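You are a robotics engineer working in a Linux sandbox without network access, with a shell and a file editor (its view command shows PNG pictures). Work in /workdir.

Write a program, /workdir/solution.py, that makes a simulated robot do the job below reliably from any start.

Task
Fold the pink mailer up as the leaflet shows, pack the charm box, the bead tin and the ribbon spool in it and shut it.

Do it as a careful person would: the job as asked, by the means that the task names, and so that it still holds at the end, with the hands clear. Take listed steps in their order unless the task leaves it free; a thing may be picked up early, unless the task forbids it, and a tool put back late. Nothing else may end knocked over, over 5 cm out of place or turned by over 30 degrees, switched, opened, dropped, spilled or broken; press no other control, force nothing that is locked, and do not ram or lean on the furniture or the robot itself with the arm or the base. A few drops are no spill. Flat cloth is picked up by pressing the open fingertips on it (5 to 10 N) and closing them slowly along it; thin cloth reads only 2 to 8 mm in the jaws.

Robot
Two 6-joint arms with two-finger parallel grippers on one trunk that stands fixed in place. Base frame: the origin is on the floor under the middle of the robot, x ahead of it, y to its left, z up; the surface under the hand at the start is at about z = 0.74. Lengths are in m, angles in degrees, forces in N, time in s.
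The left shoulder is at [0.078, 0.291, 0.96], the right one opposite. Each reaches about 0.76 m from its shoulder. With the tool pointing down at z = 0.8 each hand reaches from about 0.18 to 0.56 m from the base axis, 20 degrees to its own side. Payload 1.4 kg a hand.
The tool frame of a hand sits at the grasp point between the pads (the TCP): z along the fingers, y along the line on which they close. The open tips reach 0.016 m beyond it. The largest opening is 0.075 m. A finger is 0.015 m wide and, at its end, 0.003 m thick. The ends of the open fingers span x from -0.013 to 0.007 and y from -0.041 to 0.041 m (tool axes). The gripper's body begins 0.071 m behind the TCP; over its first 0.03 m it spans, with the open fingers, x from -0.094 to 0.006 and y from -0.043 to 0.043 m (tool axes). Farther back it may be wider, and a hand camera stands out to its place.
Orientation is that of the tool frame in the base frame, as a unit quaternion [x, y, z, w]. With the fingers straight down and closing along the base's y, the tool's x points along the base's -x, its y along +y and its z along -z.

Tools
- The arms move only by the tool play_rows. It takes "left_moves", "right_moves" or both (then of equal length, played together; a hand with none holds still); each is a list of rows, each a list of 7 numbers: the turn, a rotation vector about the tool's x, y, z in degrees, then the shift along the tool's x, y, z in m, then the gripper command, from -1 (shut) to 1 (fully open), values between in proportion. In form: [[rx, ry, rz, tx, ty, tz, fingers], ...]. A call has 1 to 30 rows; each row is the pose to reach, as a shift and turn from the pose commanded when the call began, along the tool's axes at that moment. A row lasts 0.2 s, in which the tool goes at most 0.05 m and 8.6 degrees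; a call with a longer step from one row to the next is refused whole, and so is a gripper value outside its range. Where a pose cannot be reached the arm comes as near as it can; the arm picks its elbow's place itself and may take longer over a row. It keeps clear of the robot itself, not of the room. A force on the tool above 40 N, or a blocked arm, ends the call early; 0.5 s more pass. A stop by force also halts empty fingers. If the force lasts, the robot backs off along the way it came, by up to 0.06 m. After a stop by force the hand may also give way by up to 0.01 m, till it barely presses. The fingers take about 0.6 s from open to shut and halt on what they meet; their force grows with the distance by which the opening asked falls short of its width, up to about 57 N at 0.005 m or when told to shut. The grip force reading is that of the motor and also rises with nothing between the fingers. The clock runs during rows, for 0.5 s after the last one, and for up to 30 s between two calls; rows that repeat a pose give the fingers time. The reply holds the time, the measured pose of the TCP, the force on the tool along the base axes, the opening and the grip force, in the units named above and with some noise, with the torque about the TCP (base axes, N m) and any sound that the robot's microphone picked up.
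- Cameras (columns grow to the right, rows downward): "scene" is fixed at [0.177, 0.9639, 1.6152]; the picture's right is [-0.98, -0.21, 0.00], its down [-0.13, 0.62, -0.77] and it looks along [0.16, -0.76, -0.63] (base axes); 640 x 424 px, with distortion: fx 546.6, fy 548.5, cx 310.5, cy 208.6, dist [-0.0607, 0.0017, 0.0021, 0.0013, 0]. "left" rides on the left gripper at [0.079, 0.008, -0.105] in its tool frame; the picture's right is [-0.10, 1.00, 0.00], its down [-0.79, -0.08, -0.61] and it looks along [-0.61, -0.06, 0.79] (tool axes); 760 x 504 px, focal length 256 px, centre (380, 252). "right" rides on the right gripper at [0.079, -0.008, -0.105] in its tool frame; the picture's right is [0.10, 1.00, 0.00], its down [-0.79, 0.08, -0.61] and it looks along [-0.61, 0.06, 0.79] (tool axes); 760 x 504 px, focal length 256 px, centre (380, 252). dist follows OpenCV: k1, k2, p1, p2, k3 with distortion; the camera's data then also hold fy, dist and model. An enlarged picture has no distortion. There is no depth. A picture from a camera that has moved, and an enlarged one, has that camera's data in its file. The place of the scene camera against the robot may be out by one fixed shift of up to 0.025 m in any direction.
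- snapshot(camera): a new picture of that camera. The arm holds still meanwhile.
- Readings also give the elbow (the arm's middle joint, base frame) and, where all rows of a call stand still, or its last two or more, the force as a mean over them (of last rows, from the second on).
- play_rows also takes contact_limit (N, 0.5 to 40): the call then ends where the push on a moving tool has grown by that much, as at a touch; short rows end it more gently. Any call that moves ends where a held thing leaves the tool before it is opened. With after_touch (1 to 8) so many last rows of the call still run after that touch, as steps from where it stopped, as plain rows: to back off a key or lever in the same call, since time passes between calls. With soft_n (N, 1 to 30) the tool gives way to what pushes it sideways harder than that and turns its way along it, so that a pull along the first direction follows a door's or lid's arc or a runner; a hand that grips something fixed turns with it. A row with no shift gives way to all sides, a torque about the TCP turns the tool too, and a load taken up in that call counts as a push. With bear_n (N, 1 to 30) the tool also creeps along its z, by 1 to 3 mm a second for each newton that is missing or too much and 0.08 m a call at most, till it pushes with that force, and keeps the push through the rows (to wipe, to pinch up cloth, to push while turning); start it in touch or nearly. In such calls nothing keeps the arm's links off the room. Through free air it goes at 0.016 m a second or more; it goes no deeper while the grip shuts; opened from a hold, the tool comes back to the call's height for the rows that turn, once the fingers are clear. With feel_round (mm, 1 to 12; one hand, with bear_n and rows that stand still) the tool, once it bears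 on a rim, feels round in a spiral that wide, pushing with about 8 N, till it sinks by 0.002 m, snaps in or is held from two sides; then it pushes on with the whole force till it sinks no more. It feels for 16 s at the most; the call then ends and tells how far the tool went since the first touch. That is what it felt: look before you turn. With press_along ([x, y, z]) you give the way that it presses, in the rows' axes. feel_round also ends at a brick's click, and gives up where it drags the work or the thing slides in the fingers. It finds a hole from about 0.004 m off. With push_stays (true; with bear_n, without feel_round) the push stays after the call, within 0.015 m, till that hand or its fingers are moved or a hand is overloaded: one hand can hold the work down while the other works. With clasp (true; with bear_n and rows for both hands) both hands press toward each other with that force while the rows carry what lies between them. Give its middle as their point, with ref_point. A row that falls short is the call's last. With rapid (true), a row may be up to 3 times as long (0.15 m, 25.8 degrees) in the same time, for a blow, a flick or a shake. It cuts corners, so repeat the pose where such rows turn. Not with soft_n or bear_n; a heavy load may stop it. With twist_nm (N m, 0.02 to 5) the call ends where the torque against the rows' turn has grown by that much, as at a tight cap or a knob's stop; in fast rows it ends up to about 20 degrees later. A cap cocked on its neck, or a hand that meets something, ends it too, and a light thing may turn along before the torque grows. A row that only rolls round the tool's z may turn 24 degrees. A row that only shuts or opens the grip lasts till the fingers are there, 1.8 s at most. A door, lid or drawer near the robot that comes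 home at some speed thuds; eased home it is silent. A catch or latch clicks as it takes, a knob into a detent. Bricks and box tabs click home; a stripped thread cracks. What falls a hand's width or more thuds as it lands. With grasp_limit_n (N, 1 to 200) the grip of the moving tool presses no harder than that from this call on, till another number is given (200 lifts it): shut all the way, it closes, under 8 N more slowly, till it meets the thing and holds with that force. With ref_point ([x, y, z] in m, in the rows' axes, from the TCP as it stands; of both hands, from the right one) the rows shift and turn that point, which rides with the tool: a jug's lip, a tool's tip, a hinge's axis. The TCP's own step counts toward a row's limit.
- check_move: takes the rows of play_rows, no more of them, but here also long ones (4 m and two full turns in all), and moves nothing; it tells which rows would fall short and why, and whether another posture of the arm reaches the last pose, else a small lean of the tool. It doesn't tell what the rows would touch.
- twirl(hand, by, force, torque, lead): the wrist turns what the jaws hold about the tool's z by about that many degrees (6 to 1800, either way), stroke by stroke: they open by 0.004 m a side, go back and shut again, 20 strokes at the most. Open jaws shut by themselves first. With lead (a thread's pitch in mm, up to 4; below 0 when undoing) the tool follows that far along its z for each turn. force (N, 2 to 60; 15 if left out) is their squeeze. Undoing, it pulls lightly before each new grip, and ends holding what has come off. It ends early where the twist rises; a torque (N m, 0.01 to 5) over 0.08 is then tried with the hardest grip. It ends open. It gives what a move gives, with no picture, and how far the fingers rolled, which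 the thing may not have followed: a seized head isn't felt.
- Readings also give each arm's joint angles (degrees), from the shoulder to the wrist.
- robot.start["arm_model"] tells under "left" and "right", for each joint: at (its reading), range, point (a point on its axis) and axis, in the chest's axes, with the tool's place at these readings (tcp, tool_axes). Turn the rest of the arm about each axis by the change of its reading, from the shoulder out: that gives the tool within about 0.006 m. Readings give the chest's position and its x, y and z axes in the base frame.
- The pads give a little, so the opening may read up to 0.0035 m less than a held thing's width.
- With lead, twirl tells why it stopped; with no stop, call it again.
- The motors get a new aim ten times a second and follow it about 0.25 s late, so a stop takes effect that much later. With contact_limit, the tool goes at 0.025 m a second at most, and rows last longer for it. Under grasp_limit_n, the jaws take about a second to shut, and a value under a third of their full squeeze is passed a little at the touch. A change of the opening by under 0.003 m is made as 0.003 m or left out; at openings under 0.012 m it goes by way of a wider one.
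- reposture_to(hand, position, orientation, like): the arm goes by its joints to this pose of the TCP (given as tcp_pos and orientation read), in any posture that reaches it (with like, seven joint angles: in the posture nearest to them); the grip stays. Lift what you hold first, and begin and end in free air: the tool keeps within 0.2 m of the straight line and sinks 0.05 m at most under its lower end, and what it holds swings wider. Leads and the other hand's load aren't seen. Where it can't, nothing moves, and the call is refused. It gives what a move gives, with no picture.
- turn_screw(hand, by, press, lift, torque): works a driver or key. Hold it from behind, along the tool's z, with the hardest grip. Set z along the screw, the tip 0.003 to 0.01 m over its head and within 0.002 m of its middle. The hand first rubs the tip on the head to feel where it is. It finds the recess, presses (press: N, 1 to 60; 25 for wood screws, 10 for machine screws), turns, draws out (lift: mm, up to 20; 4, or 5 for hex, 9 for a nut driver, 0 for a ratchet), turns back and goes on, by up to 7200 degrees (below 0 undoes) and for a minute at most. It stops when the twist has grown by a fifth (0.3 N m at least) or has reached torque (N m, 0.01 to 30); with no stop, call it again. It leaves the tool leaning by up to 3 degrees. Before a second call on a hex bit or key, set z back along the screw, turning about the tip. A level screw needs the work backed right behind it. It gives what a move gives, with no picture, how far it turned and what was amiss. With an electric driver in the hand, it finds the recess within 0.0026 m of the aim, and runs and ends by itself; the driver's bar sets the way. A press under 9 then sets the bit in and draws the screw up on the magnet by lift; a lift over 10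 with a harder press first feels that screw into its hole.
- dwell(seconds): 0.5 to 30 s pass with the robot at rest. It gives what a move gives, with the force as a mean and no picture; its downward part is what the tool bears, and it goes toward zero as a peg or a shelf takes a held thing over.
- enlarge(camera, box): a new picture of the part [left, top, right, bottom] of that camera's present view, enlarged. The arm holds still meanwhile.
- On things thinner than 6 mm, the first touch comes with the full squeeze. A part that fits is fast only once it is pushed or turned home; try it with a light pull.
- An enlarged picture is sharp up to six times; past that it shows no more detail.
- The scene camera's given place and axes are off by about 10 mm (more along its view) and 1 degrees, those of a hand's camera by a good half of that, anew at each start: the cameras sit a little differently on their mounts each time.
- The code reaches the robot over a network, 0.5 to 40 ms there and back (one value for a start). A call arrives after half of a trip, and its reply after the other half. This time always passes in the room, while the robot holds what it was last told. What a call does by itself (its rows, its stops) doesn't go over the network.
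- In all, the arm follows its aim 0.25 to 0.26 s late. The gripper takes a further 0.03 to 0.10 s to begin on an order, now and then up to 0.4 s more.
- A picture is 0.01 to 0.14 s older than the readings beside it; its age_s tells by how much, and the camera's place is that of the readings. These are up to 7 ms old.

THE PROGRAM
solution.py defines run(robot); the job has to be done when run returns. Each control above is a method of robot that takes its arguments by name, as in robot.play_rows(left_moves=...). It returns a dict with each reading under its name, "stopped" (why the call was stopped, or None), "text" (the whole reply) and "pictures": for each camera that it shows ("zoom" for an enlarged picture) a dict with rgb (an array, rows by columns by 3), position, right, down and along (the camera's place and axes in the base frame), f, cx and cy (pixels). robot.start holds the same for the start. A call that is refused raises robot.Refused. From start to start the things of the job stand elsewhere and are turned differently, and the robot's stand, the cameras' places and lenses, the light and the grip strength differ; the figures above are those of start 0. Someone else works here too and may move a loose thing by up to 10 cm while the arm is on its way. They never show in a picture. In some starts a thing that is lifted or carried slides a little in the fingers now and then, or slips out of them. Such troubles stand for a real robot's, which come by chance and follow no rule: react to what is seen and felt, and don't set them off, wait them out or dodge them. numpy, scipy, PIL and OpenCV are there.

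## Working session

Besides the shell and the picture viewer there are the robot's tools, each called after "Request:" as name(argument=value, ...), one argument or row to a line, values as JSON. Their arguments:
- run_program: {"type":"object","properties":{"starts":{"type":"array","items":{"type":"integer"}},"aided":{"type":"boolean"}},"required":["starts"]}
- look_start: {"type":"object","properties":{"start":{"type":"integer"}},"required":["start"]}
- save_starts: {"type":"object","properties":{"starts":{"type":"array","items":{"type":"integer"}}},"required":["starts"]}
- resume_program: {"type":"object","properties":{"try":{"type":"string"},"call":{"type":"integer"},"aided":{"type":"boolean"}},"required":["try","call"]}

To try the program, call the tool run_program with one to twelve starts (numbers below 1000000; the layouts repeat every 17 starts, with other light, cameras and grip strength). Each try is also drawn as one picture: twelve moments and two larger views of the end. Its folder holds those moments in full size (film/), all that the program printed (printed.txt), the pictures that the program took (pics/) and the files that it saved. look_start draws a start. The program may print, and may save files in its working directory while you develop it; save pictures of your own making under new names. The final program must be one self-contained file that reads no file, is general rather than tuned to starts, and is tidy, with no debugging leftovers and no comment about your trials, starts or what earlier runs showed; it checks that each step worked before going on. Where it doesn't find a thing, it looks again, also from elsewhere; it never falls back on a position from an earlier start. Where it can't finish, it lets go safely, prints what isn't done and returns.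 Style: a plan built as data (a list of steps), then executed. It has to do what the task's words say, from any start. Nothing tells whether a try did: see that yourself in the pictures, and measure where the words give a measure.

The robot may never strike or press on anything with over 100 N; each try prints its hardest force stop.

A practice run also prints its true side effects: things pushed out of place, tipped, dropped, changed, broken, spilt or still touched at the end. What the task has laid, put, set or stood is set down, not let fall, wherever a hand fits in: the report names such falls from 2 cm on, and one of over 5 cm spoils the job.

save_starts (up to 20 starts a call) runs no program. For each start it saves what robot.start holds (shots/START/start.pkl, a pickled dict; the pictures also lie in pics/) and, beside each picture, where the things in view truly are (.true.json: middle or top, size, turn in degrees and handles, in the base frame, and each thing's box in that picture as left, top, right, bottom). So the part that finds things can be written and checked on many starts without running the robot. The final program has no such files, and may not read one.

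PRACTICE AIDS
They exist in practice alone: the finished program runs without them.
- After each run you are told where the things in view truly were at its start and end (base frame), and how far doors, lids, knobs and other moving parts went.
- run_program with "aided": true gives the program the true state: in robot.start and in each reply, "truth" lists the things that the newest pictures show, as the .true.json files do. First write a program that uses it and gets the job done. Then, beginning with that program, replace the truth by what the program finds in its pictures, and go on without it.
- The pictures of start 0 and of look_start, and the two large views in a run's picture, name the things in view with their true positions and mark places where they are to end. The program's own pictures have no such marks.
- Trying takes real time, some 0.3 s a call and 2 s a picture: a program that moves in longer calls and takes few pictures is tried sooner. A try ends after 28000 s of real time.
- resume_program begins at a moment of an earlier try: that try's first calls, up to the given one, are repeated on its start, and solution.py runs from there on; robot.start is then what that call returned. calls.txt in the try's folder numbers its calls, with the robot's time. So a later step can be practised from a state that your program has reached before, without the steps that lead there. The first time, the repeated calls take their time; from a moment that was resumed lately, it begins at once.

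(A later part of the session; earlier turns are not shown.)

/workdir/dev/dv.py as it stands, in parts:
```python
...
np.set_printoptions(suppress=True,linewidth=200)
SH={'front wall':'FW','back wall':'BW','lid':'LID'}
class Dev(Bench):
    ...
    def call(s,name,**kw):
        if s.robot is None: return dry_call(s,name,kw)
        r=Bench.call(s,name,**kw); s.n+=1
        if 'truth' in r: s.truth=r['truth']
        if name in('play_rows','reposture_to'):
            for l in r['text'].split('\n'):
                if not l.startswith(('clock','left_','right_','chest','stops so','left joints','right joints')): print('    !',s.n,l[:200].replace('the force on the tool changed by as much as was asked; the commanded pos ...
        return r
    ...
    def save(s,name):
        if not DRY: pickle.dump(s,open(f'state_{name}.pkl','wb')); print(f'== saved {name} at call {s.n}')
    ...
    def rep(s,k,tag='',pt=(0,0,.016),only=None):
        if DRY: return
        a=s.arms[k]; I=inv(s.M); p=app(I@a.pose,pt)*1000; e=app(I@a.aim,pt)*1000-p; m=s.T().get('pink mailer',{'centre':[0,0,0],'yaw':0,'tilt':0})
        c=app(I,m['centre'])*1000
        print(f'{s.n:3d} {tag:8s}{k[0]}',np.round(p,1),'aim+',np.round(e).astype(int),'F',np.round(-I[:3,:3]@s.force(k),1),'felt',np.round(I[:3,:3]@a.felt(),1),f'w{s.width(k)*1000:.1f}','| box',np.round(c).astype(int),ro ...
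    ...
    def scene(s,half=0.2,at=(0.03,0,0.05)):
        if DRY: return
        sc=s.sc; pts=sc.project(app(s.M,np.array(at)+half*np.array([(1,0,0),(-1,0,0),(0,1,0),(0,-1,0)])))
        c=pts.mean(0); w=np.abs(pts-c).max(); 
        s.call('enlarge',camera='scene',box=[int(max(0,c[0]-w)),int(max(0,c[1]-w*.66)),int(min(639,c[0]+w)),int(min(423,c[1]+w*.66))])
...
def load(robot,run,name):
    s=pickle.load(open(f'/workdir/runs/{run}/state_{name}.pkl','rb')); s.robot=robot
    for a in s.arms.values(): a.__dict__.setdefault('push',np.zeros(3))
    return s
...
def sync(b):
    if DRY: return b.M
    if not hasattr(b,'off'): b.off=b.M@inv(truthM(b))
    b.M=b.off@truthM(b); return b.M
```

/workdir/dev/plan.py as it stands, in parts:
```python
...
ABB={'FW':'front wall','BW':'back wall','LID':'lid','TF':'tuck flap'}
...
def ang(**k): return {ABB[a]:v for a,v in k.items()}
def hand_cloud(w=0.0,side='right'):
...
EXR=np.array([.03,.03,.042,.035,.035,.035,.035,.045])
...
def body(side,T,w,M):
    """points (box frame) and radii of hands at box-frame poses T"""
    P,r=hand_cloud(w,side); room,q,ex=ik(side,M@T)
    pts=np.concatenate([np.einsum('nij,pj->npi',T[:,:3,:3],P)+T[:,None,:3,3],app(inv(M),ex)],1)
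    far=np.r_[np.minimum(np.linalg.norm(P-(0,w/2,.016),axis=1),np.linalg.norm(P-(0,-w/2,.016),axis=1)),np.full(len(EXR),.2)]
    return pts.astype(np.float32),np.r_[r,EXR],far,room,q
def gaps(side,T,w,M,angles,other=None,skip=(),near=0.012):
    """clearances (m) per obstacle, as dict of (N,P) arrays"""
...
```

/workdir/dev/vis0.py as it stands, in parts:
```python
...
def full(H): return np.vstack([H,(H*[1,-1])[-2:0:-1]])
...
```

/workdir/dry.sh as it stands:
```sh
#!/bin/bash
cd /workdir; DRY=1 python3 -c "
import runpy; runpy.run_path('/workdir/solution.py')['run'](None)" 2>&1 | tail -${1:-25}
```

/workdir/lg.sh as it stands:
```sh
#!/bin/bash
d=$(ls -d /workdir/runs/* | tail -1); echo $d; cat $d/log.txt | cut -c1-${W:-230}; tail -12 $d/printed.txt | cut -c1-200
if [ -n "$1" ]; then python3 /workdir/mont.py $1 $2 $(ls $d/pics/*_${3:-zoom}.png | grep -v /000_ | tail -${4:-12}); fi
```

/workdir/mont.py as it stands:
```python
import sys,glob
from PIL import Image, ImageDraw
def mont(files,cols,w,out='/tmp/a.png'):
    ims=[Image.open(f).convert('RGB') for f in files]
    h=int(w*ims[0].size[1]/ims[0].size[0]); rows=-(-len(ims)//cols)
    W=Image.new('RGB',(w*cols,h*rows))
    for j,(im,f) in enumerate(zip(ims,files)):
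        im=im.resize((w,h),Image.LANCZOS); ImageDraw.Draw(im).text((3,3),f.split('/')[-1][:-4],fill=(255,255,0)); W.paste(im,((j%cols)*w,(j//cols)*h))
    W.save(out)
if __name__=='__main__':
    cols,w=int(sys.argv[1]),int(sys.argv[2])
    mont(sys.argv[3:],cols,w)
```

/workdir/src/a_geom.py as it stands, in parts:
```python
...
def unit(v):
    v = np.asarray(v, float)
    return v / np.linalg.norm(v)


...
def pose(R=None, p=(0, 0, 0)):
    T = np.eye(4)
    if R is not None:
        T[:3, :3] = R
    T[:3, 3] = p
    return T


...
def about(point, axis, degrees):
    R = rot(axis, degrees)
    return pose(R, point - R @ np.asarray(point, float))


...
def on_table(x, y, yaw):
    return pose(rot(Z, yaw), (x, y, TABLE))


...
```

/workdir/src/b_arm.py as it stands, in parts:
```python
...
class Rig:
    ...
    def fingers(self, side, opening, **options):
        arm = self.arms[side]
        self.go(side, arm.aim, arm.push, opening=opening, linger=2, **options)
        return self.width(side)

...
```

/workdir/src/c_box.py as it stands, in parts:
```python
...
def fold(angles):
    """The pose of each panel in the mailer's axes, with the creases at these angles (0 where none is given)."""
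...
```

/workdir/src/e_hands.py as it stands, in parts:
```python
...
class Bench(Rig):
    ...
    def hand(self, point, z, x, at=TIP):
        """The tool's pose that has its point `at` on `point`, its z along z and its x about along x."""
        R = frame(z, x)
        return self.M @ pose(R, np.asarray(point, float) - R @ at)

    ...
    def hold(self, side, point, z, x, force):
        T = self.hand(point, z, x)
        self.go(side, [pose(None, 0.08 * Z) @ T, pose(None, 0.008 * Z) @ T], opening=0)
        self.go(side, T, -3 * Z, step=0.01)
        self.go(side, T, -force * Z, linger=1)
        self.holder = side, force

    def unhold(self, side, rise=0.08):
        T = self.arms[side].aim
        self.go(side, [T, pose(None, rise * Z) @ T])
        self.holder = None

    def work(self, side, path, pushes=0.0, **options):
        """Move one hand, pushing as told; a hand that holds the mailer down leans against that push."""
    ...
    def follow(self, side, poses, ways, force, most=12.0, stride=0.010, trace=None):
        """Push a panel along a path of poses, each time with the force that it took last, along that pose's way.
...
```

```bash
cd /workdir; cat > dev/pin.py <<'EOF'
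from plan import *
def grip(x,y,phi,flip):
    """tool pose in the panel's axes: tip at (x,y); phi=0 points at the crease, +phi turns toward +y"""
    z=np.array([-cos(phi),sin(phi),0]); R=np.column_stack([np.cross(flip*Z,z),flip*Z,z])
    return pose(R,np.array([x,y,0])-R@np.array(TIP))
def rate(side,panel,G,states,M,own,other=None,w=.003):
    """G: (N,4,4) grips; states: list of angles. returns room, clearance, culprit"""
    P,_=hand_cloud(w,side); room=np.full(len(G),99.); gap=np.full(len(G),1.); who=np.array(['']*len(G),object); qs=[]
    for A in states:
        T=fold(A)[panel]@G; g,far,r,q=gaps(side,T,w,M,A,other); room=np.minimum(room,r); qs.append(q)
        palm=np.r_[P[:,2]<-.07,np.ones(len(EXR),bool)]
        for n,d in g.items():
            d=(np.where(palm,d,1) if n in own else d).min(1); k=d<gap; gap[k]=d[k]; who[k]=n
    return room,gap,who,np.array(qs)
def best(side,panel,pts,states,Ms,own=(),phis=np.arange(-90,91,7.5),top=3,other=None,want=.012):
    panel=ABB.get(panel,panel); own=[ABB.get(o,o) for o in own]+[panel]
    C=[(x,y,p,f) for x,y in pts for p in phis for f in(1,-1)]; G=np.array([grip(*c) for c in C])
    res=[rate(side,panel,G,states,M,own,other) for M in Ms]
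    room=np.min([r[0] for r in res],0); gap=np.min([r[1] for r in res],0)
    sc=np.minimum(room,25)+np.minimum(gap-want,0)*2000+np.minimum(gap,.03)*100
    for i in np.argsort(-sc)[:top]:
        print(f'  {side[0]} {C[i]} room {room[i]:.0f} gap {gap[i]*1000:.0f} {res[0][2][i]} q',np.round(res[0][3][0,i]).astype(int),np.round(res[0][3][-1,i]).astype(int))
EOF
cat > /tmp/p1.py <<'EOF'
import sys; sys.path.insert(0,'/workdir/dev')
from pin import *
for x,y,h in((.39,-.2,-28),(.39,-.2,0),(.39,-.2,-55),(.39,-.12,0),(.39,-.2,25)):
  Ms=[on_table(x,y,h)]; print('M',x,y,h)
  for a0,a1 in((35,143),(35,100),(55,143)):
    print(' FW',a0,a1)
    for s in SIDES:
      best(s,'FW',[(.035,v) for v in(-.06,-.03,.03,.06)],[ang(FW=a,BW=30) for a in np.linspace(a0,a1,5)],Ms,own=('LFE','RFE'),top=1)
EOF
python3 /tmp/p1.py
```

```text
M 0.39 -0.2 -28
 FW 35 143
  l (0.035, -0.06, np.float64(22.5), -1) room -30 gap 8 left lid wing q [  49  133  -59   -6 -102] [ 95  14 121 -31 -97]
  r (0.035, -0.06, np.float64(15.0), -1) room -30 gap 15 floor q [ 57  91  53 -54  16] [ 95  14 122  24 -60]
 FW 35 100
  l (0.035, -0.06, np.float64(52.5), 1) room 20 gap 14 table q [ 51 132 -68 -36  77] [ 66  55  53 -53  70]
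  r (0.035, -0.06, np.float64(7.5), -1) room 20 gap 15 plate q [ 50 104  36 -55   7] [ 49  80  62   5 -32]
 FW 55 143
  l (0.035, -0.06, np.float64(22.5), -1) room -30 gap 8 left lid wing q [  40  120  -19  -12 -105] [ 95  14 121 -31 -97]
  r (0.035, -0.06, np.float64(-37.5), -1) room 16 gap 8 lid q [ 22 157 -47 -15 -35] [ 60  82  61  59 -51]
M 0.39 -0.2 0
 FW 35 143
  l (0.035, 0.06, np.float64(67.5), 1) room 16 gap -30 plate q [ 65 104 -67  -2  57] [ 83  53 -19 -59 -32]
  r (0.035, -0.03, np.float64(-67.5), -1) room -1 gap -20 right outer wall q [  60  168  -87   74 -107] [ 71  77  89  65 -95]
 FW 35 100
  l (0.035, -0.06, np.float64(30.0), 1) room 35 gap -28 plate q [ 49 116 -38  35  47] [ 54  70  36 -25  32]
  r (0.035, -0.03, np.float64(37.5), -1) room 14 gap -17 plate q [ 53 114  41 -59   8] [ 57  82  74 -21 -44]
 FW 55 143
  l (0.035, -0.03, np.float64(52.5), 1) room 8 gap 2 left inner wall q [ 44 121 -45  -1  42] [ 80  43  36 -67   8]
  r (0.035, 0.06, np.float64(-22.5), 1) room -11 gap 13 right inner wall q [ 18 165 -27  34  67] [74 62 99 15 84]
M 0.39 -0.2 -55
 FW 35 143
  l (0.035, -0.06, np.float64(22.5), -1) room -30 gap 13 left inner wall q [ 54 109 -29 -39 -74] [ 95  14 127 -12 -82]
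  r (0.035, -0.03, np.float64(-15.0), -1) room 19 gap 15 floor q [ 49 104  31 -56  15] [ 58  83  57  52 -35]
 FW 35 100
  l (0.035, -0.06, np.float64(0.0), 1) room -30 gap 18 table q [ 46 127 -47   0  90] [83 14 93  0 90]
  r (0.035, -0.03, np.float64(0.0), -1) room 24 gap 18 table q [ 61  80  63 -51  29] [ 42  92  48  10 -12]
 FW 55 143
  l (0.035, -0.06, np.float64(22.5), -1) room -30 gap 13 left inner wall q [ 53  90  11 -33 -71] [ 95  14 127 -12 -82]
  r (0.035, -0.03, np.float64(-15.0), -1) room 23 gap 15 floor q [ 35 114  22 -37   5] [ 58  83  57  52 -35]
M 0.39 -0.12 0
 FW 35 143
  l (0.035, 0.03, np.float64(52.5), 1) room 8 gap -30 plate q [ 53 128 -71  11  57] [ 77  49  36 -67  12]
  r (0.035, 0.06, np.float64(-52.5), 1) room 5 gap -22 table q [ 59 159 -75  64  68] [71 84 83 46 83]
 FW 35 100
  l (0.035, -0.06, np.float64(30.0), 1) room 34 gap -28 plate q [ 43 137 -54  32  50] [ 43  92  29 -27  39]
  r (0.035, 0.06, np.float64(37.5), -1) room 15 gap -17 plate q [ 52 116  38 -60   7] [ 56  85  72 -21 -45]
 FW 55 143
  l (0.035, -0.06, np.float64(45.0), 1) room 7 gap 12 left lid wing q [ 33 142 -49  -1  46] [ 80  42  73 -64  44]
  r (0.035, 0.06, np.float64(-22.5), 1) room -7 gap 13 right inner wall q [ 21 171 -48  21  93] [72 66 95 24 91]
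M 0.39 -0.2 25
 FW 35 143
  l (0.035, 0.06, np.float64(-15.0), 1) room -30 gap 13 plate q [ 93  14 109  47 -34] [ 93  14 111 -43  37]
  r (0.035, 0.06, np.float64(-22.5), 1) room -30 gap 10 plate q [ 39 141  -5  58  22] [ 97  14 125   0  74]
 FW 35 100
  l (0.035, 0.06, np.float64(-30.0), -1) room -30 gap 15 plate q [ 94  14 125  36 134] [  86   14  112   -6 -170]
  r (0.035, 0.06, np.float64(-22.5), 1) room 17 gap 10 plate q [ 39 141  -5  58  22] [45 95 61 13 55]
 FW 55 143
  l (0.035, -0.03, np.float64(37.5), 1) room 20 gap 13 plate q [56 81  4 34 14] [ 68  66  11 -55 -16]
  r (0.035, 0.06, np.float64(-22.5), 1) room -30 gap 13 right inner wall q [ 30 134  14  41  32] [ 97  14 125   0  74]
```

```bash
cd /workdir; cat >> dev/pin.py <<'EOF'
def scan(side,panel,pts,states,own=(),hs=range(-180,180,20),c=(.385,-.22),phis=np.arange(-120,121,10),least=8,want=.010):
    panel=ABB.get(panel,panel); own=[ABB.get(o,o) for o in own]+[panel]
    C=[(x,y,int(p),f) for x,y in pts for p in phis for f in(1,-1)]; G=np.array([grip(*k) for k in C])
    for h in hs:
        M=on_table(*c,h); ok=np.min([ik(side,M@fold(A)[panel]@G)[0] for A in states],0)>least
        if not ok.any(): continue
        room,gap,who,q=rate(side,panel,G[ok],states,M,own); sc=np.minimum(room,25)+np.minimum(gap-want,0)*2000+np.minimum(gap,.03)*100; i=sc.argmax()
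        if gap[i]>0.003: print(f'  {side[0]} h{h} {C[np.nonzero(ok)[0][i]]} room {room[i]:.0f} gap {gap[i]*1000:.0f} {who[i]} q',np.round(q[0,i]).astype(int),np.round(q[-1,i]).astype(int))
EOF
cat > /tmp/p1.py <<'EOF'
import sys; sys.path.insert(0,'/workdir/dev')
from pin import *
print('FW')
for s in SIDES: scan(s,'FW',[(.035,v) for v in(-.06,-.03,0,.03,.06)],[ang(FW=a,BW=30) for a in np.linspace(30,143,5)],own=('LFE','RFE'),hs=range(-180,180,10))
for a0,a1 in((30,140),(30,110),(55,140)):
  for e in('RBE','LBE'):
    print(e,a0,a1); sg=1 if e[0]=='L' else -1
    for s in SIDES: scan(s,e,[(x,-sg*y) for x in(0.0,.02) for y in(0,.015)],[ang(FW=85,BW=a) for a in np.linspace(a0,a1,5)],own=('BW','LID','RLW','LLW'))
for a0,a1 in((30,140),(30,110),(55,140)):
    print('LID',a0,a1)
    for s in SIDES: scan(s,'LID',[(x,y) for x in(.03,.06,.09) for y in(-.06,.06)],[ang(FW=85,BW=a) for a in np.linspace(a0,a1,5)],own=('TF','RLW','LLW'))
EOF
python3 /tmp/p1.py
```

```text
FW
  l h-150 (0.035, 0.06, -40, -1) room 12 gap 9 plate q [ 75  58  14 -63 -15] [ 59  91 -19  46  32]
  l h-140 (0.035, 0.03, -40, -1) room 20 gap 13 table q [ 69  74 -11 -55 -33] [69 66  5 53 20]
  r h-100 (0.035, 0, -40, -1) room 8 gap 13 table q [ 69  70  72 -63  55] [ 43 159 -80  31  46]
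  r h-90 (0.035, 0.03, -30, -1) room 17 gap 13 table q [ 64  81  70 -58  56] [ 34 153 -44  49  25]
  r h-80 (0.035, 0, -20, -1) room 18 gap 14 table q [ 64  79  68 -57  46] [ 39 124   6  55  -1]
  r h-70 (0.035, 0, -10, -1) room 20 gap 14 table q [ 63  82  67 -55  43] [ 50 100  46  52 -27]
  r h-60 (0.035, -0.03, -10, -1) room 17 gap 14 table q [ 58  91  52 -58  29] [ 59  81  62  50 -36]
  r h-50 (0.035, -0.06, -30, -1) room 15 gap 13 table q [ 44 131 -24 -60 -17] [ 53  95  40  58 -29]
  r h60 (0.035, 0.06, 30, 1) room 20 gap 7 lid q [ 43 152 -62  51  38] [ 62  77  68 -54  53]
  r h70 (0.035, 0.06, 30, 1) room 18 gap 13 table q [ 42 140 -41  57  27] [ 57  87  53 -57  40]
  r h80 (0.035, 0, 10, 1) room 16 gap 10 lid q [ 49 112  35  59 -23] [ 59  83  69 -46  47]
  r h90 (0.035, -0.06, 0, 1) room 23 gap 10 lid q [ 57  98  65  50 -47] [ 54  96  65 -42  46]
  r h100 (0.035, -0.06, 10, 1) room 21 gap 14 table q [ 58  94  67  51 -52] [ 43 117  39 -51  30]
  r h110 (0.035, -0.03, 20, 1) room 17 gap 14 table q [ 63  82  71  54 -53] [ 35 134   0 -55   0]
  r h120 (0.035, 0.03, 30, 1) room 14 gap 13 table q [ 71  63  73  61 -48] [ 38 140 -39 -46 -30]
  r h130 (0.035, 0.03, 40, 1) room 11 gap 6 left front ear q [ 73  61  75  64 -52] [ 42 154 -74 -29 -47]
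RBE 30 140
LBE 30 140
RBE 30 110
LBE 30 110
  l h40 (0.02, -0.015, 40, -1) room 23 gap 7 left lid wing q [ 56 112 -46 -52 -40] [ 37 117 -23  23   6]
RBE 55 140
  l h-180 (0.02, 0.015, -40, 1) room 10 gap 7 right lid wing q [ 36 135 -49  -1  43] [ 73  54  47 -65  26]
LBE 55 140
  l h20 (0.02, -0.015, 40, -1) room 25 gap 4 plate q [ 55  85   5 -50   5] [ 48 123 -54  25  45]
LID 30 140
  l h20 (0.09, 0.06, -70, -1) room 12 gap 16 plate q [ 75  59 -23 -63 -42] [ 44 124 -65  17  48]
  l h40 (0.09, 0.06, -60, -1) room 23 gap 9 plate q [ 56  99 -40 -52 -44] [ 51  94 -25  50  30]
  r h-80 (0.09, -0.06, 30, 1) room 9 gap 14 plate q [ 54  85  79  57 -59] [ 26 119  46 -55  37]
LID 30 110
  l h20 (0.09, 0.06, -80, -1) room 20 gap 16 left lid wing q [ 73  73 -48 -55 -53] [ 34 125 -60 -13  22]
  l h40 (0.09, 0.06, -70, -1) room 28 gap 29 left lid wing q [ 56 107 -60 -43 -52] [ 31 117 -38  22  13]
  l h60 (0.09, 0.06, -50, -1) room 32 gap 35 plate q [ 43 126 -55 -39 -50] [ 46  71  29  43 -19]
  r h-120 (0.09, 0.06, 10, 1) room 13 gap 4 plate q [ 39 112  46  59 -25] [ 38  72  75 -21  42]
  r h-100 (0.09, 0.06, 10, 1) room 10 gap 4 tuck flap q [ 60  71  78  56 -40] [ 36  77  67 -22  25]
  r h-80 (0.09, -0.06, 40, 1) room 12 gap 24 plate q [ 49  97  66  63 -55] [-19 148  17 -28   5]
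LID 55 140
  l h-180 (0.09, -0.06, 80, 1) room 11 gap 13 plate q [ 34 142 -77 -19  38] [ 66  78 -39 -64 -37]
  l h-160 (0.09, -0.06, 50, 1) room 17 gap 9 plate q [ 35 102  -8  33  19] [ 59  69  13 -58 -12]
  l h-140 (0.09, -0.06, 50, 1) room 20 gap 9 plate q [59 55 29 49 -2] [ 43 105 -25 -39 -35]
  l h20 (0.06, 0.06, -60, -1) room 25 gap 13 left lid wing q [ 56  74   0 -50  -6] [ 45 118 -53  23  46]
  l h40 (0.09, 0.06, -60, -1) room 25 gap 9 plate q [ 36 108 -25 -33 -22] [ 51  94 -25  50  30]
  r h-100 (0.09, -0.06, 30, 1) room 12 gap 24 tuck flap q [ -5 142  30  43 -16] [ 44  90  76 -50  60]
  r h-80 (0.09, -0.06, 20, 1) room 25 gap 14 tuck flap q [ 24 106  59  39 -39] [ 33 108  59 -50  42]
  r h-60 (0.09, -0.06, 30, 1) room 18 gap 14 plate q [ 37  86  70  43 -54] [  7 147  10 -55   4]
  r h100 (0.09, 0.06, -20, -1) room 21 gap 14 tuck flap q [ 31  95  67 -38  45] [ 26 119  48  52 -32]
  r h120 (0.09, 0.06, -30, -1) room 23 gap 24 tuck flap q [  4 132  36 -44  24] [ 38 101  65  52 -52]
```

```bash
cd /workdir; cat > solution.py <<'EOF'
import sys,time; sys.path.insert(0,'/workdir/dev')
from dv import *
@guarded
def run(robot):
    b=load(robot,'041_start3','fwflat'); b.call('dwell',seconds=10); sync(b); b.rep('left','held')
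    zl,xl=(.6,-.35,-.72),(-.28,1,0); S=lambda p:b.hand(p,zl,xl); v=.06
    P=lambda a:fold({'front wall':a})['front wall']; T=lambda a:S(app(P(a),(.046,-v,-.0045)))
    b.work('left',[T(141),T(110),T(70),S((-.09,.07,.09))]); b.rep('left','rest')
    G=lambda d:b.hand(np.array([-.062,.06,.032])+d*np.array([0,.4,.92]),(0.05,-.4,-.92),Y)
    b.work('left',G(.06),opening=.04,linger=1); b.work('left',G(0),step=.02); b.rep('left','around')
    b.fingers('left',0); b.rep('left','pinch'); b.go('left',G(0),-12*Z); b.rep('left','pinch')
    b.unhold('right',.12); b.holder='left',12; sync(b); b.rep('left','hold'); b.save('fwpinch')
    zr=unit((.1,.78,-.62)); zb=unit((-.18,.7,-.69))
    def tipA(a,r=.131):
        P=fold({'back wall':a})['back wall']; d=np.interp(a,(16,60,90),(.022,.033,.045))
        return app(P,(r,-.1347+d,-(d*max(-zr@P[:3,2],0)/zr[1]+.007))),P[:3,2]
    R=lambda p,z=zr:b.hand(p,z,-X); p0=tipA(14)[0]
    b.go('right',[R(p0+(0,-.05,.12)),R(p0+(0,-.04,0))])
    b.work('right',R(tipA(14)[0]),step=.015); b.rep('right','under')
    As=np.arange(14,97,2.); T,D=zip(*map(tipA,As))
    b.follow('right',[R(p) for p in T],np.array(D)+.3*Y,1,most=5,stride=.025,trace=lambda i,f:b.rep('right',f'{As[i]:.0f} {f:.1f}'))
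    b.call('dwell',seconds=3); b.scene()
    b.work('right',[R(T[i]) for i in (-1,-10,-20,-28)]); b.rep('right','back')
    b.go('left',b.arms['left'].aim); b.fingers('left',.04); b.unhold('left',.08); sync(b); b.rep('left','free')
    b.hold('left',(-.015,.149,.003),(.2,-.35,-.91),(-.29,-.91,.29),18); b.rep('left','hold'); sync(b); b.save('bwA')
    def tipB(a):
        P=fold({'back wall':a})['back wall']; k=np.clip((a-75)/25,0,1); z=unit(zr+(zb-zr)*k)
        if a<=75: return R(tipA(a)[0]),P[:3,2]
        r=np.interp(a,(75,105,128),(.131,.12,.053)); v=np.interp(a,(75,105,128),(-.096,-.04,-.02))
        return R(app(P,(r,v,-np.interp(a,(75,100),(.015,.006)))),z),rot(-Y,8)@P[:3,2]
    As=np.arange(42,156,1.); T,D=zip(*map(tipB,As))
    b.follow('right',T,D,0.5,most=12,stride=.02,trace=lambda i,f:b.rep('right',f'{As[i]:.0f} {f:.1f}'))
    b.call('dwell',seconds=10); b.rep('right','held'); b.scene()
    b.work('right',[T[i] for i in (-10,-30,-50,-70)]); b.rep('right','back'); b.save('bw')
EOF
./dry.sh
```

```text
(no output)
```

Request:
resume_program(
  try="041_start3",
  call=193,
  aided=true,
)

```text
start 3: the program ran to its end; ended at 253 s after 85 calls; force stops 0; side effects: order box left side is still touched; picture: runs/044_start3/film.png
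truly, at the start (base frame, m): pink mailer middle [0.344, -0.135, 0.741], turned -83.0 degrees; charm box middle [0.335, 0.172, 0.752], turned -99.0 degrees; pink mailer inside top [0.348, -0.134, 0.743], turned -83.0 degrees; bead tin middle [0.422, 0.152, 0.752], turned -113.0 degrees; ribbon spool middle [0.51, 0.132, 0.752], turned -88.0 degrees; pink mailer front wall middle [0.255, -0.146, 0.741], turned to 0.0 degrees (shut 90.0, open 0.0); order tray middle [0.422, 0.152, 0.744], turned -103.0 degrees; pink mailer left outer wall middle [0.329, -0.01, 0.741], turned to -0.0 degrees (shut 90.0, open 0.0); pink mailer left front ear middle [0.242, -0.03, 0.741], turned to -0.0 degrees (shut 90.0, open 0.0); pink mailer back wall middle [0.434, -0.123, 0.741], turned to -0.0 degrees (shut 90.0, open 0.0); pink mailer left inner wall middle [0.321, 0.058, 0.741], turned to 0.0 degrees (shut 90.0, open 0.0); pink mailer right outer wall middle [0.36, -0.259, 0.741], turned to -0.0 degrees (shut 90.0, open 0.0); pink mailer right front ear middle [0.27, -0.261, 0.741], turned to -0.0 degrees (shut 90.0, open 0.0); pink mailer left wall top middle [0.325, 0.024, 0.741], turned to 0.0 degrees (shut 90.0, open 0.0); pink mailer left back ear middle [0.419, -0.008, 0.741], turned to 0.0 degrees (shut 90.0, open 0.0); pink mailer right back ear middle [0.447, -0.239, 0.741], turned to 0.0 degrees (shut 90.0, open 0.0)
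truly, at the end (base frame, m): pink mailer middle [0.39, -0.186, 0.742], turned -115.0 degrees; charm box middle [0.335, 0.172, 0.752], turned -99.0 degrees; pink mailer inside top [0.394, -0.188, 0.743], turned -115.0 degrees; bead tin middle [0.422, 0.152, 0.752], turned -113.0 degrees; ribbon spool middle [0.51, 0.132, 0.752], turned -88.0 degrees; pink mailer left wall top middle [0.457, -0.041, 0.741], turned to 0.4 degrees (shut 90.0, open 0.0); pink mailer left outer wall middle [0.442, -0.073, 0.741], turned to -0.0 degrees (shut 90.0, open 0.0); pink mailer left inner wall middle [0.472, -0.01, 0.742], turned to 0.1 degrees (shut 90.0, open 0.0); pink mailer left front ear middle [0.378, -0.053, 0.771], turned to -8.0 degrees (shut 90.0, open 0.0); pink mailer left back ear middle [0.519, -0.118, 0.749], turned to -0.0 degrees (shut 90.0, open 0.0); pink mailer right back ear middle [0.421, -0.329, 0.749], turned to -0.0 degrees (shut 90.0, open 0.0); pink mailer right lid wing middle [0.506, -0.355, 0.773], turned to 12.8 degrees (shut 90.0, open 0.0); pink mailer back wall middle [0.471, -0.224, 0.749], turned to 13.5 degrees (shut 90.0, open 0.0); pink mailer front wall middle [0.332, -0.159, 0.772], turned to 81.6 degrees (shut 90.0, open 0.0); pink mailer right outer wall middle [0.337, -0.3, 0.742], turned to 0.3 degrees (shut 90.0, open 0.0); pink mailer lid middle [0.55, -0.26, 0.768], turned to -1.6 degrees (shut 90.0, open 0.0)
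truly, parts that move: pink mailer front wall turns from 90 (shut) to 0 (open) degrees: 0 at the start, 0 to 144 on the way, 81.6 at the end; pink mailer left outer wall turns from 90 (shut) to 0 (open) degrees: -0 at the start, -0 to 5.7 on the way, -0 at the end; pink mailer left front ear turns from 90 (shut) to 0 (open) degrees: -0 at the start, -21 to -0 on the way, -8 at the end; pink mailer back wall turns from 90 (shut) to 0 (open) degrees: -0 at the start, -0 to 36.6 on the way, 13.5 at the end; pink mailer left inner wall turns from 90 (shut) to 0 (open) degrees: 0 at the start, 0 to 0.1 on the way, 0.1 at the end; pink mailer right outer wall turns from 90 (shut) to 0 (open) degrees: -0 at the start, -0 to 1 on the way, 0.3 at the end; pink mailer right front ear turns from 90 (shut) to 0 (open) degrees: -0 at the start, -21 to -0 on the way, -8 at the end; pink mailer left wall top turns from 90 (shut) to 0 (open) degrees: 0 at the start, -0.1 to 0.4 on the way, 0.4 at the end
```

```bash
cd /workdir; ./lg.sh 2 600
```

```text
/workdir/runs/044_start3
194 held    l [-27.4  57.2  25.3] aim+ [ 1 -1 -5] F [ 7.5 -1.1 -9.5] felt [  8.1  -1.5 -10.3] w0.0 | box [2 8 1] 0 0 BW=16 FW=144 LFE=-21 RFE=-21
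196 rest    l [-89.8  69.   90.2] aim+ [0 1 0] F [-1.4  1.   0.9] felt [-0.7  0.2  0.9] w0.0 | box [2 8 1] 0 0 BW=16 FW=85 LFE=-8 RFE=-8
200 around  l [-61.4  62.5  31.6] aim+ [-1 -2  0] F [ 0.1 -0.5 -0.2] felt [ 0.  -0.2 -0.3] w40.0 | box [2 8 1] 0 0 BW=16 FW=85 LFE=-8 RFE=-8
202 pinch   l [-61.   62.1  29.9] aim+ [-1 -2  2] F [-0.7 -0.6 -1.3] felt [-0.6  0.3  1.1] w2.2 | box [2 8 1] 0 0 BW=16 FW=86 LFE=-8 RFE=-8
204 pinch   l [-62.9  62.8  27.2] aim+ [ 1 -3  5] F [ -0.1  -1.4 -12.8] felt [ -0.5   0.3 -10. ] w2.2 | box [2 8 1] 0 0 BW=16 FW=86 LFE=-8 RFE=-8
206 hold    l [-63.1  63.   27.3] aim+ [ 1 -3  5] F [ -0.2  -2.2 -13.7] felt [ -0.5   0.3 -10. ] w2.2 | box [2 8 2] 0 0 BW=16 FW=87 LFE=-8 RFE=-8
== saved fwpinch at call 206
210 under   r [ 192.5 -114.8    7.9] aim+ [-1  2  1] F [-0.8  0.7  0.3] felt [ 0.4  0.7 -0.7] w0.0 | box [2 8 2] 0 0 BW=16 FW=87 LFE=-8 RFE=-8
212 26 0.2  r [ 186.2 -113.3   33.9] aim+ [2 3 2] F [-1.9  1.7  2. ] felt [ 0.2  1.5 -0.1] w0.0 | box [3 8 5] 1 4 BW=20 FW=90 LFE=-8 RFE=-8 RLW=2
214 36 0.3  r [ 177.9 -113.1   57.8] aim+ [0 6 4] F [-2.3  1.3  1.4] felt [-0.4  1.7 -0.5] w0.0 | box [ 2  8 10] 1 8 BW=22 FW=95 LFE=-8 LOW=2 RLW=4
216 46 0.7  r [ 167.6 -112.3   78.9] aim+ [-2  8  3] F [-2.2  0.8  1. ] felt [-0.8  2.4 -0.9] w0.0 | box [ 1  8 15] 1 13 BW=24 FW=100 LFE=-8 LOW=3 RLW=5
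218 56 0.9  r [ 153.6 -110.5   98.1] aim+ [-5  8  2] F [-3.3  2.4  1.2] felt [-0.7  3.3 -1.2] w0.0 | box [ 1  8 18] 1 16 BW=27 FW=103 LFE=-8 LOW=4 RLW=8
220 62 1.7  r [ 140.3 -109.   111.2] aim+ [-7 10  1] F [-3.3  2.3  1. ] felt [-1.4  4.1 -1.7] w0.0 | box [ 1  8 19] 1 18 BW=31 FW=104 LFE=-8 LOW=4 LID=3 RLW=12
222 70 2.3  r [ 122.5 -104.4  118.5] aim+ [-3  7  1] F [-2.4  3.1  0.6] felt [-1.5  3.7 -0.9] w0.0 | box [ 0  8 24] 2 22 BW=33 FW=108 LFE=-8 LOW=4 LID=3 RLW=14
224 80 2.7  r [ 98.5 -97.9 126.4] aim+ [1 4 1] F [-2.7  2.2 -1.3] felt [-2.1  2.4 -0.1] w0.0 | box [-1  9 26] 2 25 BW=35 FW=111 LFE=-8 LOW=5 LID=4 RLW=29
226 90 3.0  r [ 69.5 -92.7 131.8] aim+ [2 3 1] F [-1.9  2.8  0.2] felt [-2.2  2.6 -0.7] w0.0 | box [-5  9 33] 2 32 BW=37 FW=119 LFE=-8 LOW=6 LID=3 RLW=30
228 96 2.6  r [ 44.8 -92.4 126.9] aim+ [9 3 6] F [-1.8  2.2  0.2] felt [-1.7  2.7 -0.8] w0.0 | box [-6  9 34] 2 34 BW=28 FW=120 LFE=-8 LOW=6 LID=2 RLW=22
232 back    r [ 175.1 -106.9   69.4] aim+ [-1  1  0] F [ 1.8 -1.1 -0.4] felt [ 0.4  0.7 -0. ] w0.0 | box [ 7 11  2] 3 0 BW=12 FW=86 LFE=-8 LID=-2 RLW=13
238 free    l [-66.3  61.5 108.1] aim+ [-1 -1  3] F [-0.8  0.7  0.3] felt [ 0.2 -0.4 -0.1] w40.3 | box [ 2  7 14] 1 12 BW=13 FW=82 LFE=-8 LID=-2 RLW=13
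246 hold    l [-21.9 150.4  -2.3] aim+ [ 7 -1  5] F [  0.3  -1.2 -20.1] felt [  0.2   0.4 -15.8] w0.0 | box [1 7 2] 1 0 BW=14 FW=82 LFE=-8 LID=-2 RLW=13
== saved bwA at call 246
248 51 0.0  r [ 161.7 -105.5   88.5] aim+ [-1  2 -1] F [-1.4  0.1  1. ] felt [-0.2  0.5 -0.2] w0.0 | box [3 7 2] 0 0 BW=14 FW=82 LFE=-8 LID=-2 RLW=13
250 58 0.0  r [ 147.2 -104.6  100. ] aim+ [0 3 1] F [-2.2  0.5  0.8] felt [ 0.4  1.1 -0.9] w0.0 | box [3 7 2] 0 0 BW=14 FW=82 LFE=-8 LID=-2 RLW=13
252 66 0.2  r [ 132.6 -101.6  110.4] aim+ [0 2 2] F [-1.2  0.6 -0.2] felt [-0.5  0.6 -0.6] w0.0 | box [3 7 2] 0 0 BW=14 FW=82 LFE=-8 LID=-2 RLW=13
254 74 0.1  r [114.3 -98.9 120.6] aim+ [0 3 1] F [-1.9  0.4  0.4] felt [-0.4  1.2 -1. ] w0.0 | box [3 7 2] 0 0 BW=14 FW=82 LFE=-8 LID=-2 RLW=13
256 79 0.0  r [ 95.5 -91.2 125.1] aim+ [1 3 1] F [ 0.   0.2 -0.2] felt [-0.1  1.3 -1.1] w0.0 | box [3 7 2] 0 0 BW=14 FW=82 LFE=-8 LID=-2 RLW=13
258 85 0.0  r [ 79.1 -78.  128.3] aim+ [ 0  2 -1] F [0.8 0.2 0.8] felt [ 0.3  1.2 -0.8] w0.0 | box [3 7 2] 0 0 BW=14 FW=82 LFE=-8 LID=-2 RLW=13
260 91 0.3  r [ 64.4 -66.6 129.5] aim+ [-1  2 -3] F [0.6 0.4 0.2] felt [-0.1  1.3 -1.1] w0.0 | box [3 7 2] 0 0 BW=14 FW=82 LFE=-8 RFE=-8 RLW=13
262 98 0.5  r [ 47.5 -55.8 124.6] aim+ [ 1  3 -1] F [-0.4 -0.8  0.1] felt [-0.3  1.2 -0.9] w0.0 | box [3 7 2] 0 0 BW=14 FW=82 LFE=-8 RFE=-8 RLW=13
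264 105 0.9 r [ 31.6 -42.2 118.2] aim+ [2 2 1] F [-2.1  0.4  0.4] felt [-0.6  0.7 -0.8] w0.0 | box [3 7 2] 0 0 BW=14 FW=82 LFE=-8 RFE=-8 RLW=13
266 111 0.1 r [ 24.7 -36.3  99.4] aim+ [3 1 0] F [-0.4  0.5 -0.6] felt [ 0.1  0.3 -0.4] w0.0 | box [3 7 2] 0 0 BW=14 FW=82 LFE=-8 LID=-2 RFE=-8
268 117 0.2 r [ 25.7 -31.   78.6] aim+ [0 1 1] F [-0.1 -0.4 -0.4] felt [-0.2  0.2 -0.1] w0.0 | box [3 7 2] 0 0 BW=14 FW=82 LFE=-8 LID=-2 RFE=-8
270 124 0.7 r [ 26.9 -26.2  57.6] aim+ [1 3 1] F [-0.6 -0.1 -1.4] felt [-0.3  0.9 -0.7] w0.0 | box [3 7 2] 0 0 BW=14 FW=82 LFE=-8 LID=-2 RFE=-8
272 140 0.7 r [ 21.6 -22.1  41.1] aim+ [3 2 1] F [-0.2  0.6 -0.9] felt [-0.6  0.1 -0.4] w0.0 | box [3 7 2] 0 0 BW=14 FW=82 LFE=-8 LID=-2 RFE=-8
274 155 1.0 r [ 11.2 -22.6  27.5] aim+ [2 3 2] F [ 0.5  1.1 -0.4] felt [-0.6  0.5 -0.9] w0.0 | box [3 7 2] 0 0 BW=14 FW=82 LFE=-8 LID=-2 RFE=-8
275 held    r [ 10.4 -22.5  27.3] aim+ [3 2 2] F [-0.2  0.2 -0.4] felt [-0.2  0.2 -0.5] w0.0 | box [3 7 2] 0 0 BW=14 FW=82 LFE=-8 LID=-2 RFE=-8
278 back    r [ 76.5 -74.6 127.9] aim+ [ 2 -1 -1] F [ 1.  -1.5  1.2] felt [-0.1 -0.2  0.2] w0.0 | box [3 7 2] 0 0 BW=14 FW=82 LFE=-8 LID=-2 RLW=13
== saved bw at call 278
```

```bash
cd /workdir; cat > /tmp/p1.py <<'EOF'
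import sys; sys.path.insert(0,'/workdir/dev')
from pin import *
for a0 in (25,35,50):
  for last in (85,105):
    st=[ang(FW=85,BW=a,LID=min(0,last-a)) for a in (a0,60,90,115,142)]
    print('LID',a0,last)
    for s in ('right',): scan(s,'LID',[(x,y) for x in(.03,.06,.09) for y in(-.065,.065)],st,own=('TF','RLW','LLW'),hs=range(-100,40,10))
EOF
python3 /tmp/p1.py
```

```text
LID 25 85
  r h-80 (0.09, -0.065, 40, 1) room 11 gap 20 plate q [ 57  90  75  64 -61] [-25 153  12   6   1]
LID 25 105
  r h-80 (0.09, -0.065, 40, 1) room 11 gap 20 plate q [ 57  90  75  64 -61] [-18 150  13 -26  10]
LID 35 85
  r h-100 (0.09, -0.065, 10, 1) room 21 gap 10 plate q [ 37 109  67  48 -49] [  1 125  43   1  22]
  r h-90 (0.09, -0.065, 20, 1) room 19 gap 7 plate q [ 41 101  69  51 -52] [ -8 134  33   1  12]
  r h-80 (0.09, -0.065, 30, 1) room 16 gap 28 tuck flap q [ 46  93  72  55 -56] [-16 143  23   6   0]
  r h-70 (0.09, -0.065, 40, 1) room 13 gap 32 tuck flap q [ 52  84  75  59 -59] [-21 151  13  17 -13]
  r h-60 (0.06, -0.065, 50, 1) room 10 gap 10 plate q [ 55  84  71  65 -61] [-15 160  -6  32 -25]
LID 35 105
  r h-100 (0.09, -0.065, 10, 1) room 21 gap 10 plate q [ 37 109  67  48 -49] [ 15 110  56 -18  37]
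  r h-90 (0.09, -0.065, 20, 1) room 19 gap 7 plate q [ 41 101  69  51 -52] [  3 125  42 -23  26]
  r h-80 (0.09, -0.065, 30, 1) room 16 gap 28 tuck flap q [ 46  93  72  55 -56] [-10 140  25 -23  12]
  r h-70 (0.09, -0.065, 40, 1) room 13 gap 32 tuck flap q [ 52  84  75  59 -59] [-24 155   9 -16  -4]
LID 50 85
  r h-100 (0.09, -0.065, 30, 1) room 27 gap 28 tuck flap q [  1 140  33  48 -22] [-16 143  24 -10  27]
  r h-90 (0.09, -0.065, 30, 1) room 27 gap 28 tuck flap q [ 13 126  42  48 -33] [-17 144  23  -2  14]
  r h-80 (0.09, -0.065, 30, 1) room 27 gap 28 tuck flap q [ 24 111  53  48 -42] [-16 143  23   6   0]
  r h-70 (0.09, -0.065, 30, 1) room 23 gap 28 tuck flap q [ 34  95  65  47 -50] [-13 141  25  13 -13]
  r h-60 (0.09, -0.065, 40, 1) room 20 gap 32 tuck flap q [ 40  88  68  52 -57] [-16 146  17  26 -27]
  r h-50 (0.09, -0.065, 50, 1) room 15 gap 41 lid q [ 47  80  73  59 -64] [-12 148  13  41 -41]
  r h-40 (0.09, -0.065, 60, -1) room 13 gap 30 right lid wing q [54 88 73 62 96] [ 15 149  10  60 103]
LID 50 105
  r h-100 (0.09, -0.065, 30, 1) room 27 gap 28 tuck flap q [  1 140  33  48 -22] [  2 128  38 -31  39]
  r h-90 (0.09, -0.065, 30, 1) room 27 gap 28 tuck flap q [ 13 126  42  48 -33] [ -4 134  31 -28  26]
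  r h-80 (0.09, -0.065, 30, 1) room 27 gap 28 tuck flap q [ 24 111  53  48 -42] [-10 140  25 -23  12]
  r h-70 (0.09, -0.065, 30, 1) room 23 gap 28 tuck flap q [ 34  95  65  47 -50] [-15 144  21 -16  -2]
  r h-60 (0.09, -0.065, 40, 1) room 18 gap 32 tuck flap q [ 40  88  68  52 -57] [-27 157   8  -4 -19]
  r h-50 (0.09, -0.065, 50, 1) room 10 gap 25 plate q [ 47  80  73  59 -64] [-32 165  -1  19 -36]
  r h-40 (0.06, -0.065, 50, -1) room 8 gap 19 right lid wing q [54 87 73 53 97] [  7 167 -21  46 107]
```

```bash
cd /workdir; cat >> dev/pin.py <<'EOF'
def tipped(M,t): return M@about((.059,0,.0015),Y,t)
def rate2(side,panel,G,states,own,other=None,w=.003):
    """states: (M flat, tilt, angles)"""
    P,_=hand_cloud(w,side); room=np.full(len(G),99.); gap=np.full(len(G),1.); who=np.array(['']*len(G),object); qs=[]
    for k,(M,t,A) in enumerate(states):
        Mt=tipped(M,t); T=fold(A)[panel]@G; g,far,r,q=gaps(side,T,w,Mt,A,other); room=np.minimum(room,r); qs.append(q)
        pts,rr,*_=body(side,T,w,Mt); g['table']=app(Mt,pts)[...,2]-TABLE-rr
        palm=np.r_[P[:,2]<-.07,np.ones(len(EXR),bool)]
        for n,d in g.items():
            d=(np.where(palm,d,1) if n in own else d).min(1); j=d<gap; gap[j]=d[j]; who[j]=n+str(k)
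    return room,gap,who,np.array(qs)
def best2(tag,side,panel,pts,variants,own=(),phis=np.arange(-60,61,7.5),top=1,want=.012):
    panel=ABB.get(panel,panel); own=[ABB.get(o,o) for o in own]+[panel]
    C=[(x,y,float(p),f) for x,y in pts for p in phis for f in(1,-1)]; G=np.array([grip(*c) for c in C])
    res=[rate2(side,panel,G,st,own) for st in variants]
    room=np.min([r[0] for r in res],0); gap=np.min([r[1] for r in res],0); w=np.argmin([r[1] for r in res],0)
    sc=np.minimum(room,25)+np.minimum(gap-want,0)*2000+np.minimum(gap,.03)*100
    for i in np.argsort(-sc)[:top]:
        print(f'{tag} {side[0]} {C[i]} room {room[i]:.0f} gap {gap[i]*1000:.0f} {res[w[i]][2][i]} q',*[np.round(res[0][3][k,i]).astype(int) for k in(0,len(variants[0])//2,-1)])
EOF
cat > /tmp/p1.py <<'EOF'
import sys; sys.path.insert(0,'/workdir/dev')
from pin import *
for h0 in(-28,-45):
 for h1 in(-45,-55,-65,-75):
  V=[]
  for c in((.375,-.19),(.41,-.23)):
    V.append([(on_table(*c,h0),33,ang(BW=33)),(on_table(*c,(h0+h1)/2),16,ang(BW=33,FW=30)),(on_table(*c,h1),0,ang(BW=33,FW=60)),(on_table(*c,h1),0,ang(BW=33,FW=110)),(on_table(*c,h1),0,ang(BW=33,FW=146))])
  best2(f'{h0} {h1}','right','FW',[(.035,v) for v in(-.06,-.03,0,.03,.06)],V,own=('LFE','RFE'),top=2)
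EOF
python3 /tmp/p1.py
```

```text
-28 -45 r (0.035, -0.06, -37.5, -1) room 11 gap 2 lid4 q [ 21 161 -58 -39 -46] [ 23 144 -27 -26 -16] [ 51 104  24  64 -21]
-28 -45 r (0.035, -0.06, -30.0, -1) room 15 gap -4 lid4 q [ 20 154 -41 -46 -39] [ 24 136 -12 -28 -12] [ 55  92  43  60 -31]
-28 -55 r (0.035, -0.06, -30.0, -1) room 14 gap 10 lid4 q [ 20 154 -41 -46 -39] [ 29 127  -3 -32  -3] [ 50 104  22  61 -14]
-28 -55 r (0.035, -0.06, -37.5, -1) room 11 gap 8 front wall2 q [ 21 161 -58 -39 -46] [ 27 136 -19 -32  -8] [ 46 116   0  62  -2]
-28 -65 r (0.035, -0.06, -22.5, -1) room 16 gap 13 floor4 q [ 21 145 -23 -51 -31] [ 37 108  21 -35  10] [ 50 102  22  59  -9]
-28 -65 r (0.035, -0.03, -22.5, -1) room 16 gap 13 floor4 q [ 16 152 -26 -51 -31] [ 33 115  19 -35  12] [ 47 110  21  59 -12]
-28 -75 r (0.035, -0.06, -7.5, -1) room 19 gap 13 left lid wing4 q [ 28 125  12 -56 -11] [ 55  74  58 -30  25] [ 57  87  43  56 -13]
-28 -75 r (0.035, -0.03, -15.0, -1) room 18 gap 13 floor4 q [ 19 143  -9 -54 -22] [ 43  95  42 -33  25] [ 47 109  21  57  -6]
-45 -45 r (0.035, -0.06, -37.5, -1) room 11 gap 2 lid4 q [ 25 143 -34 -52 -30] [ 23 144 -27 -26 -16] [ 51 104  24  64 -21]
-45 -45 r (0.035, -0.06, -30.0, -1) room 15 gap -4 lid4 q [ 27 134 -14 -56 -21] [ 24 136 -12 -28 -12] [ 55  92  43  60 -31]
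-45 -55 r (0.035, -0.06, -30.0, -1) room 14 gap 10 lid4 q [ 27 134 -14 -56 -21] [ 29 127  -3 -32  -3] [ 50 104  22  61 -14]
-45 -55 r (0.035, -0.06, -37.5, -1) room 12 gap 8 front wall2 q [ 25 143 -34 -52 -30] [ 27 136 -19 -32  -8] [ 46 116   0  62  -2]
-45 -65 r (0.035, -0.06, -22.5, -1) room 16 gap 13 floor4 q [ 30 124   6 -57 -10] [ 37 108  21 -35  10] [ 50 102  22  59  -9]
-45 -65 r (0.035, -0.03, -22.5, -1) room 16 gap 13 floor4 q [ 26 131   5 -58  -8] [ 33 115  19 -35  12] [ 47 110  21  59 -12]
-45 -75 r (0.035, -0.06, -7.5, -1) room 18 gap 13 left lid wing4 q [ 42 100  43 -57  11] [ 55  74  58 -30  25] [ 57  87  43  56 -13]
-45 -75 r (0.035, -0.06, -15.0, -1) room 17 gap 13 floor4 q [ 35 112  25 -58   1] [ 48  86  45 -33  22] [ 51 101  23  57  -4]
```

```bash
cd /workdir; cat > /tmp/p1.py <<'EOF'
import sys; sys.path.insert(0,'/workdir/dev')
from pin import *
CS=((.375,-.19),(.41,-.23))
for B in(36,42,48):
 for h0,h1 in((-35,-70),(-35,-80)):
  V=[]
  for c in CS:
    V.append([(on_table(*c,h0),B,ang(BW=B)),(on_table(*c,(h0+h1)/2),16,ang(BW=B,FW=30)),(on_table(*c,h1),0,ang(BW=B,FW=60)),(on_table(*c,h1),0,ang(BW=B,FW=110)),(on_table(*c,h1),0,ang(BW=B,FW=146))])
  best2(f'FW B{B} {h0} {h1}','right','FW',[(.035,v) for v in(-.06,-.03,0,.03,.06)],V,own=('LFE','RFE'))
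 for h1 in(-70,-80,-90):
  V=[[(on_table(*c,h1),0,ang(FW=85,BW=a,LID=min(0,100-a))) for a in(B,70,100,120,145)] for c in CS]
  best2(f'LID B{B} {h1}','right','LID',[(x,y) for x in(.06,.075,.09) for y in(-.065,-.04)],V,own=('TF','RLW','LLW'))
EOF
python3 /tmp/p1.py
```

```text
FW B36 -35 -70 r (0.035, -0.06, -22.5, -1) room 16 gap 13 floor4 q [ 21 136  -9 -50 -23] [ 40 103  26 -35  15] [ 48 108  13  58  -1]
FW B36 -35 -80 r (0.035, -0.06, -7.5, -1) room 19 gap 13 left lid wing4 q [ 31 116  25 -54  -4] [ 58  68  62 -30  29] [54 93 34 56 -7]
LID B36 -70 r (0.075, -0.065, 37.5, 1) room 13 gap 20 tuck flap2 q [ 44  98  64  59 -54] [-24 150  16  -6  -8] [-19 154   9 -14   1]
LID B36 -80 r (0.075, -0.065, 30.0, 1) room 19 gap 16 tuck flap2 q [ 38 108  58  56 -49] [-16 141  27 -15   7] [ -9 142  22 -20  16]
LID B36 -90 r (0.09, -0.065, 15.0, 1) room 13 gap 12 tuck flap1 q [ 37 107  66  49 -49] [ -1 122  49 -15  22] [  6 121  45 -16  29]
FW B42 -35 -70 r (0.035, -0.06, -30.0, -1) room 15 gap 11 left lid wing4 q [ 12 144 -17 -39 -30] [ 35 113  12 -37  11] [ 45 119  -9  58  10]
FW B42 -35 -80 r (0.035, -0.06, -22.5, -1) room 17 gap 12 left back ear4 q [ 15 135  -3 -43 -23] [ 45  93  37 -36  24] [ 45 118  -6  56  14]
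LID B42 -70 r (0.09, -0.065, 37.5, 1) room 18 gap 32 tuck flap1 q [ 36 102  60  56 -50] [-25 147  20  -7  -8] [-21 151  14 -14   2]
LID B42 -80 r (0.09, -0.065, 30.0, 1) room 22 gap 28 plate0 q [ 30 112  55  53 -45] [-17 138  31 -15   7] [-10 140  26 -20  17]
LID B42 -90 r (0.09, -0.065, 22.5, 1) room 25 gap 20 plate0 q [ 24 120  52  50 -40] [ -8 129  42 -18  22] [  0 128  38 -20  30]
FW B48 -35 -70 r (0.035, -0.06, -37.5, -1) room 16 gap 4 lid4 q [  4 149 -22 -26 -35] [ 33 122  -3 -39   6] [ 44 129 -30  56  21]
FW B48 -35 -80 r (0.035, -0.06, -37.5, -1) room 21 gap 4 lid4 q [  4 149 -22 -26 -35] [ 37 113   8 -42  16] [ 43 136 -46  49  32]
LID B48 -70 r (0.09, -0.065, 37.5, 1) room 22 gap 32 tuck flap1 q [ 27 110  52  53 -45] [-25 147  20  -7  -8] [-21 151  14 -14   2]
LID B48 -80 r (0.09, -0.065, 30.0, 1) room 25 gap 28 tuck flap0 q [ 21 118  49  50 -39] [-17 138  31 -15   7] [-10 140  26 -20  17]
LID B48 -90 r (0.09, -0.065, 30.0, 1) room 25 gap 25 plate0 q [ 10 132  38  50 -30] [-14 136  35 -22  22] [ -5 135  31 -25  30]
```

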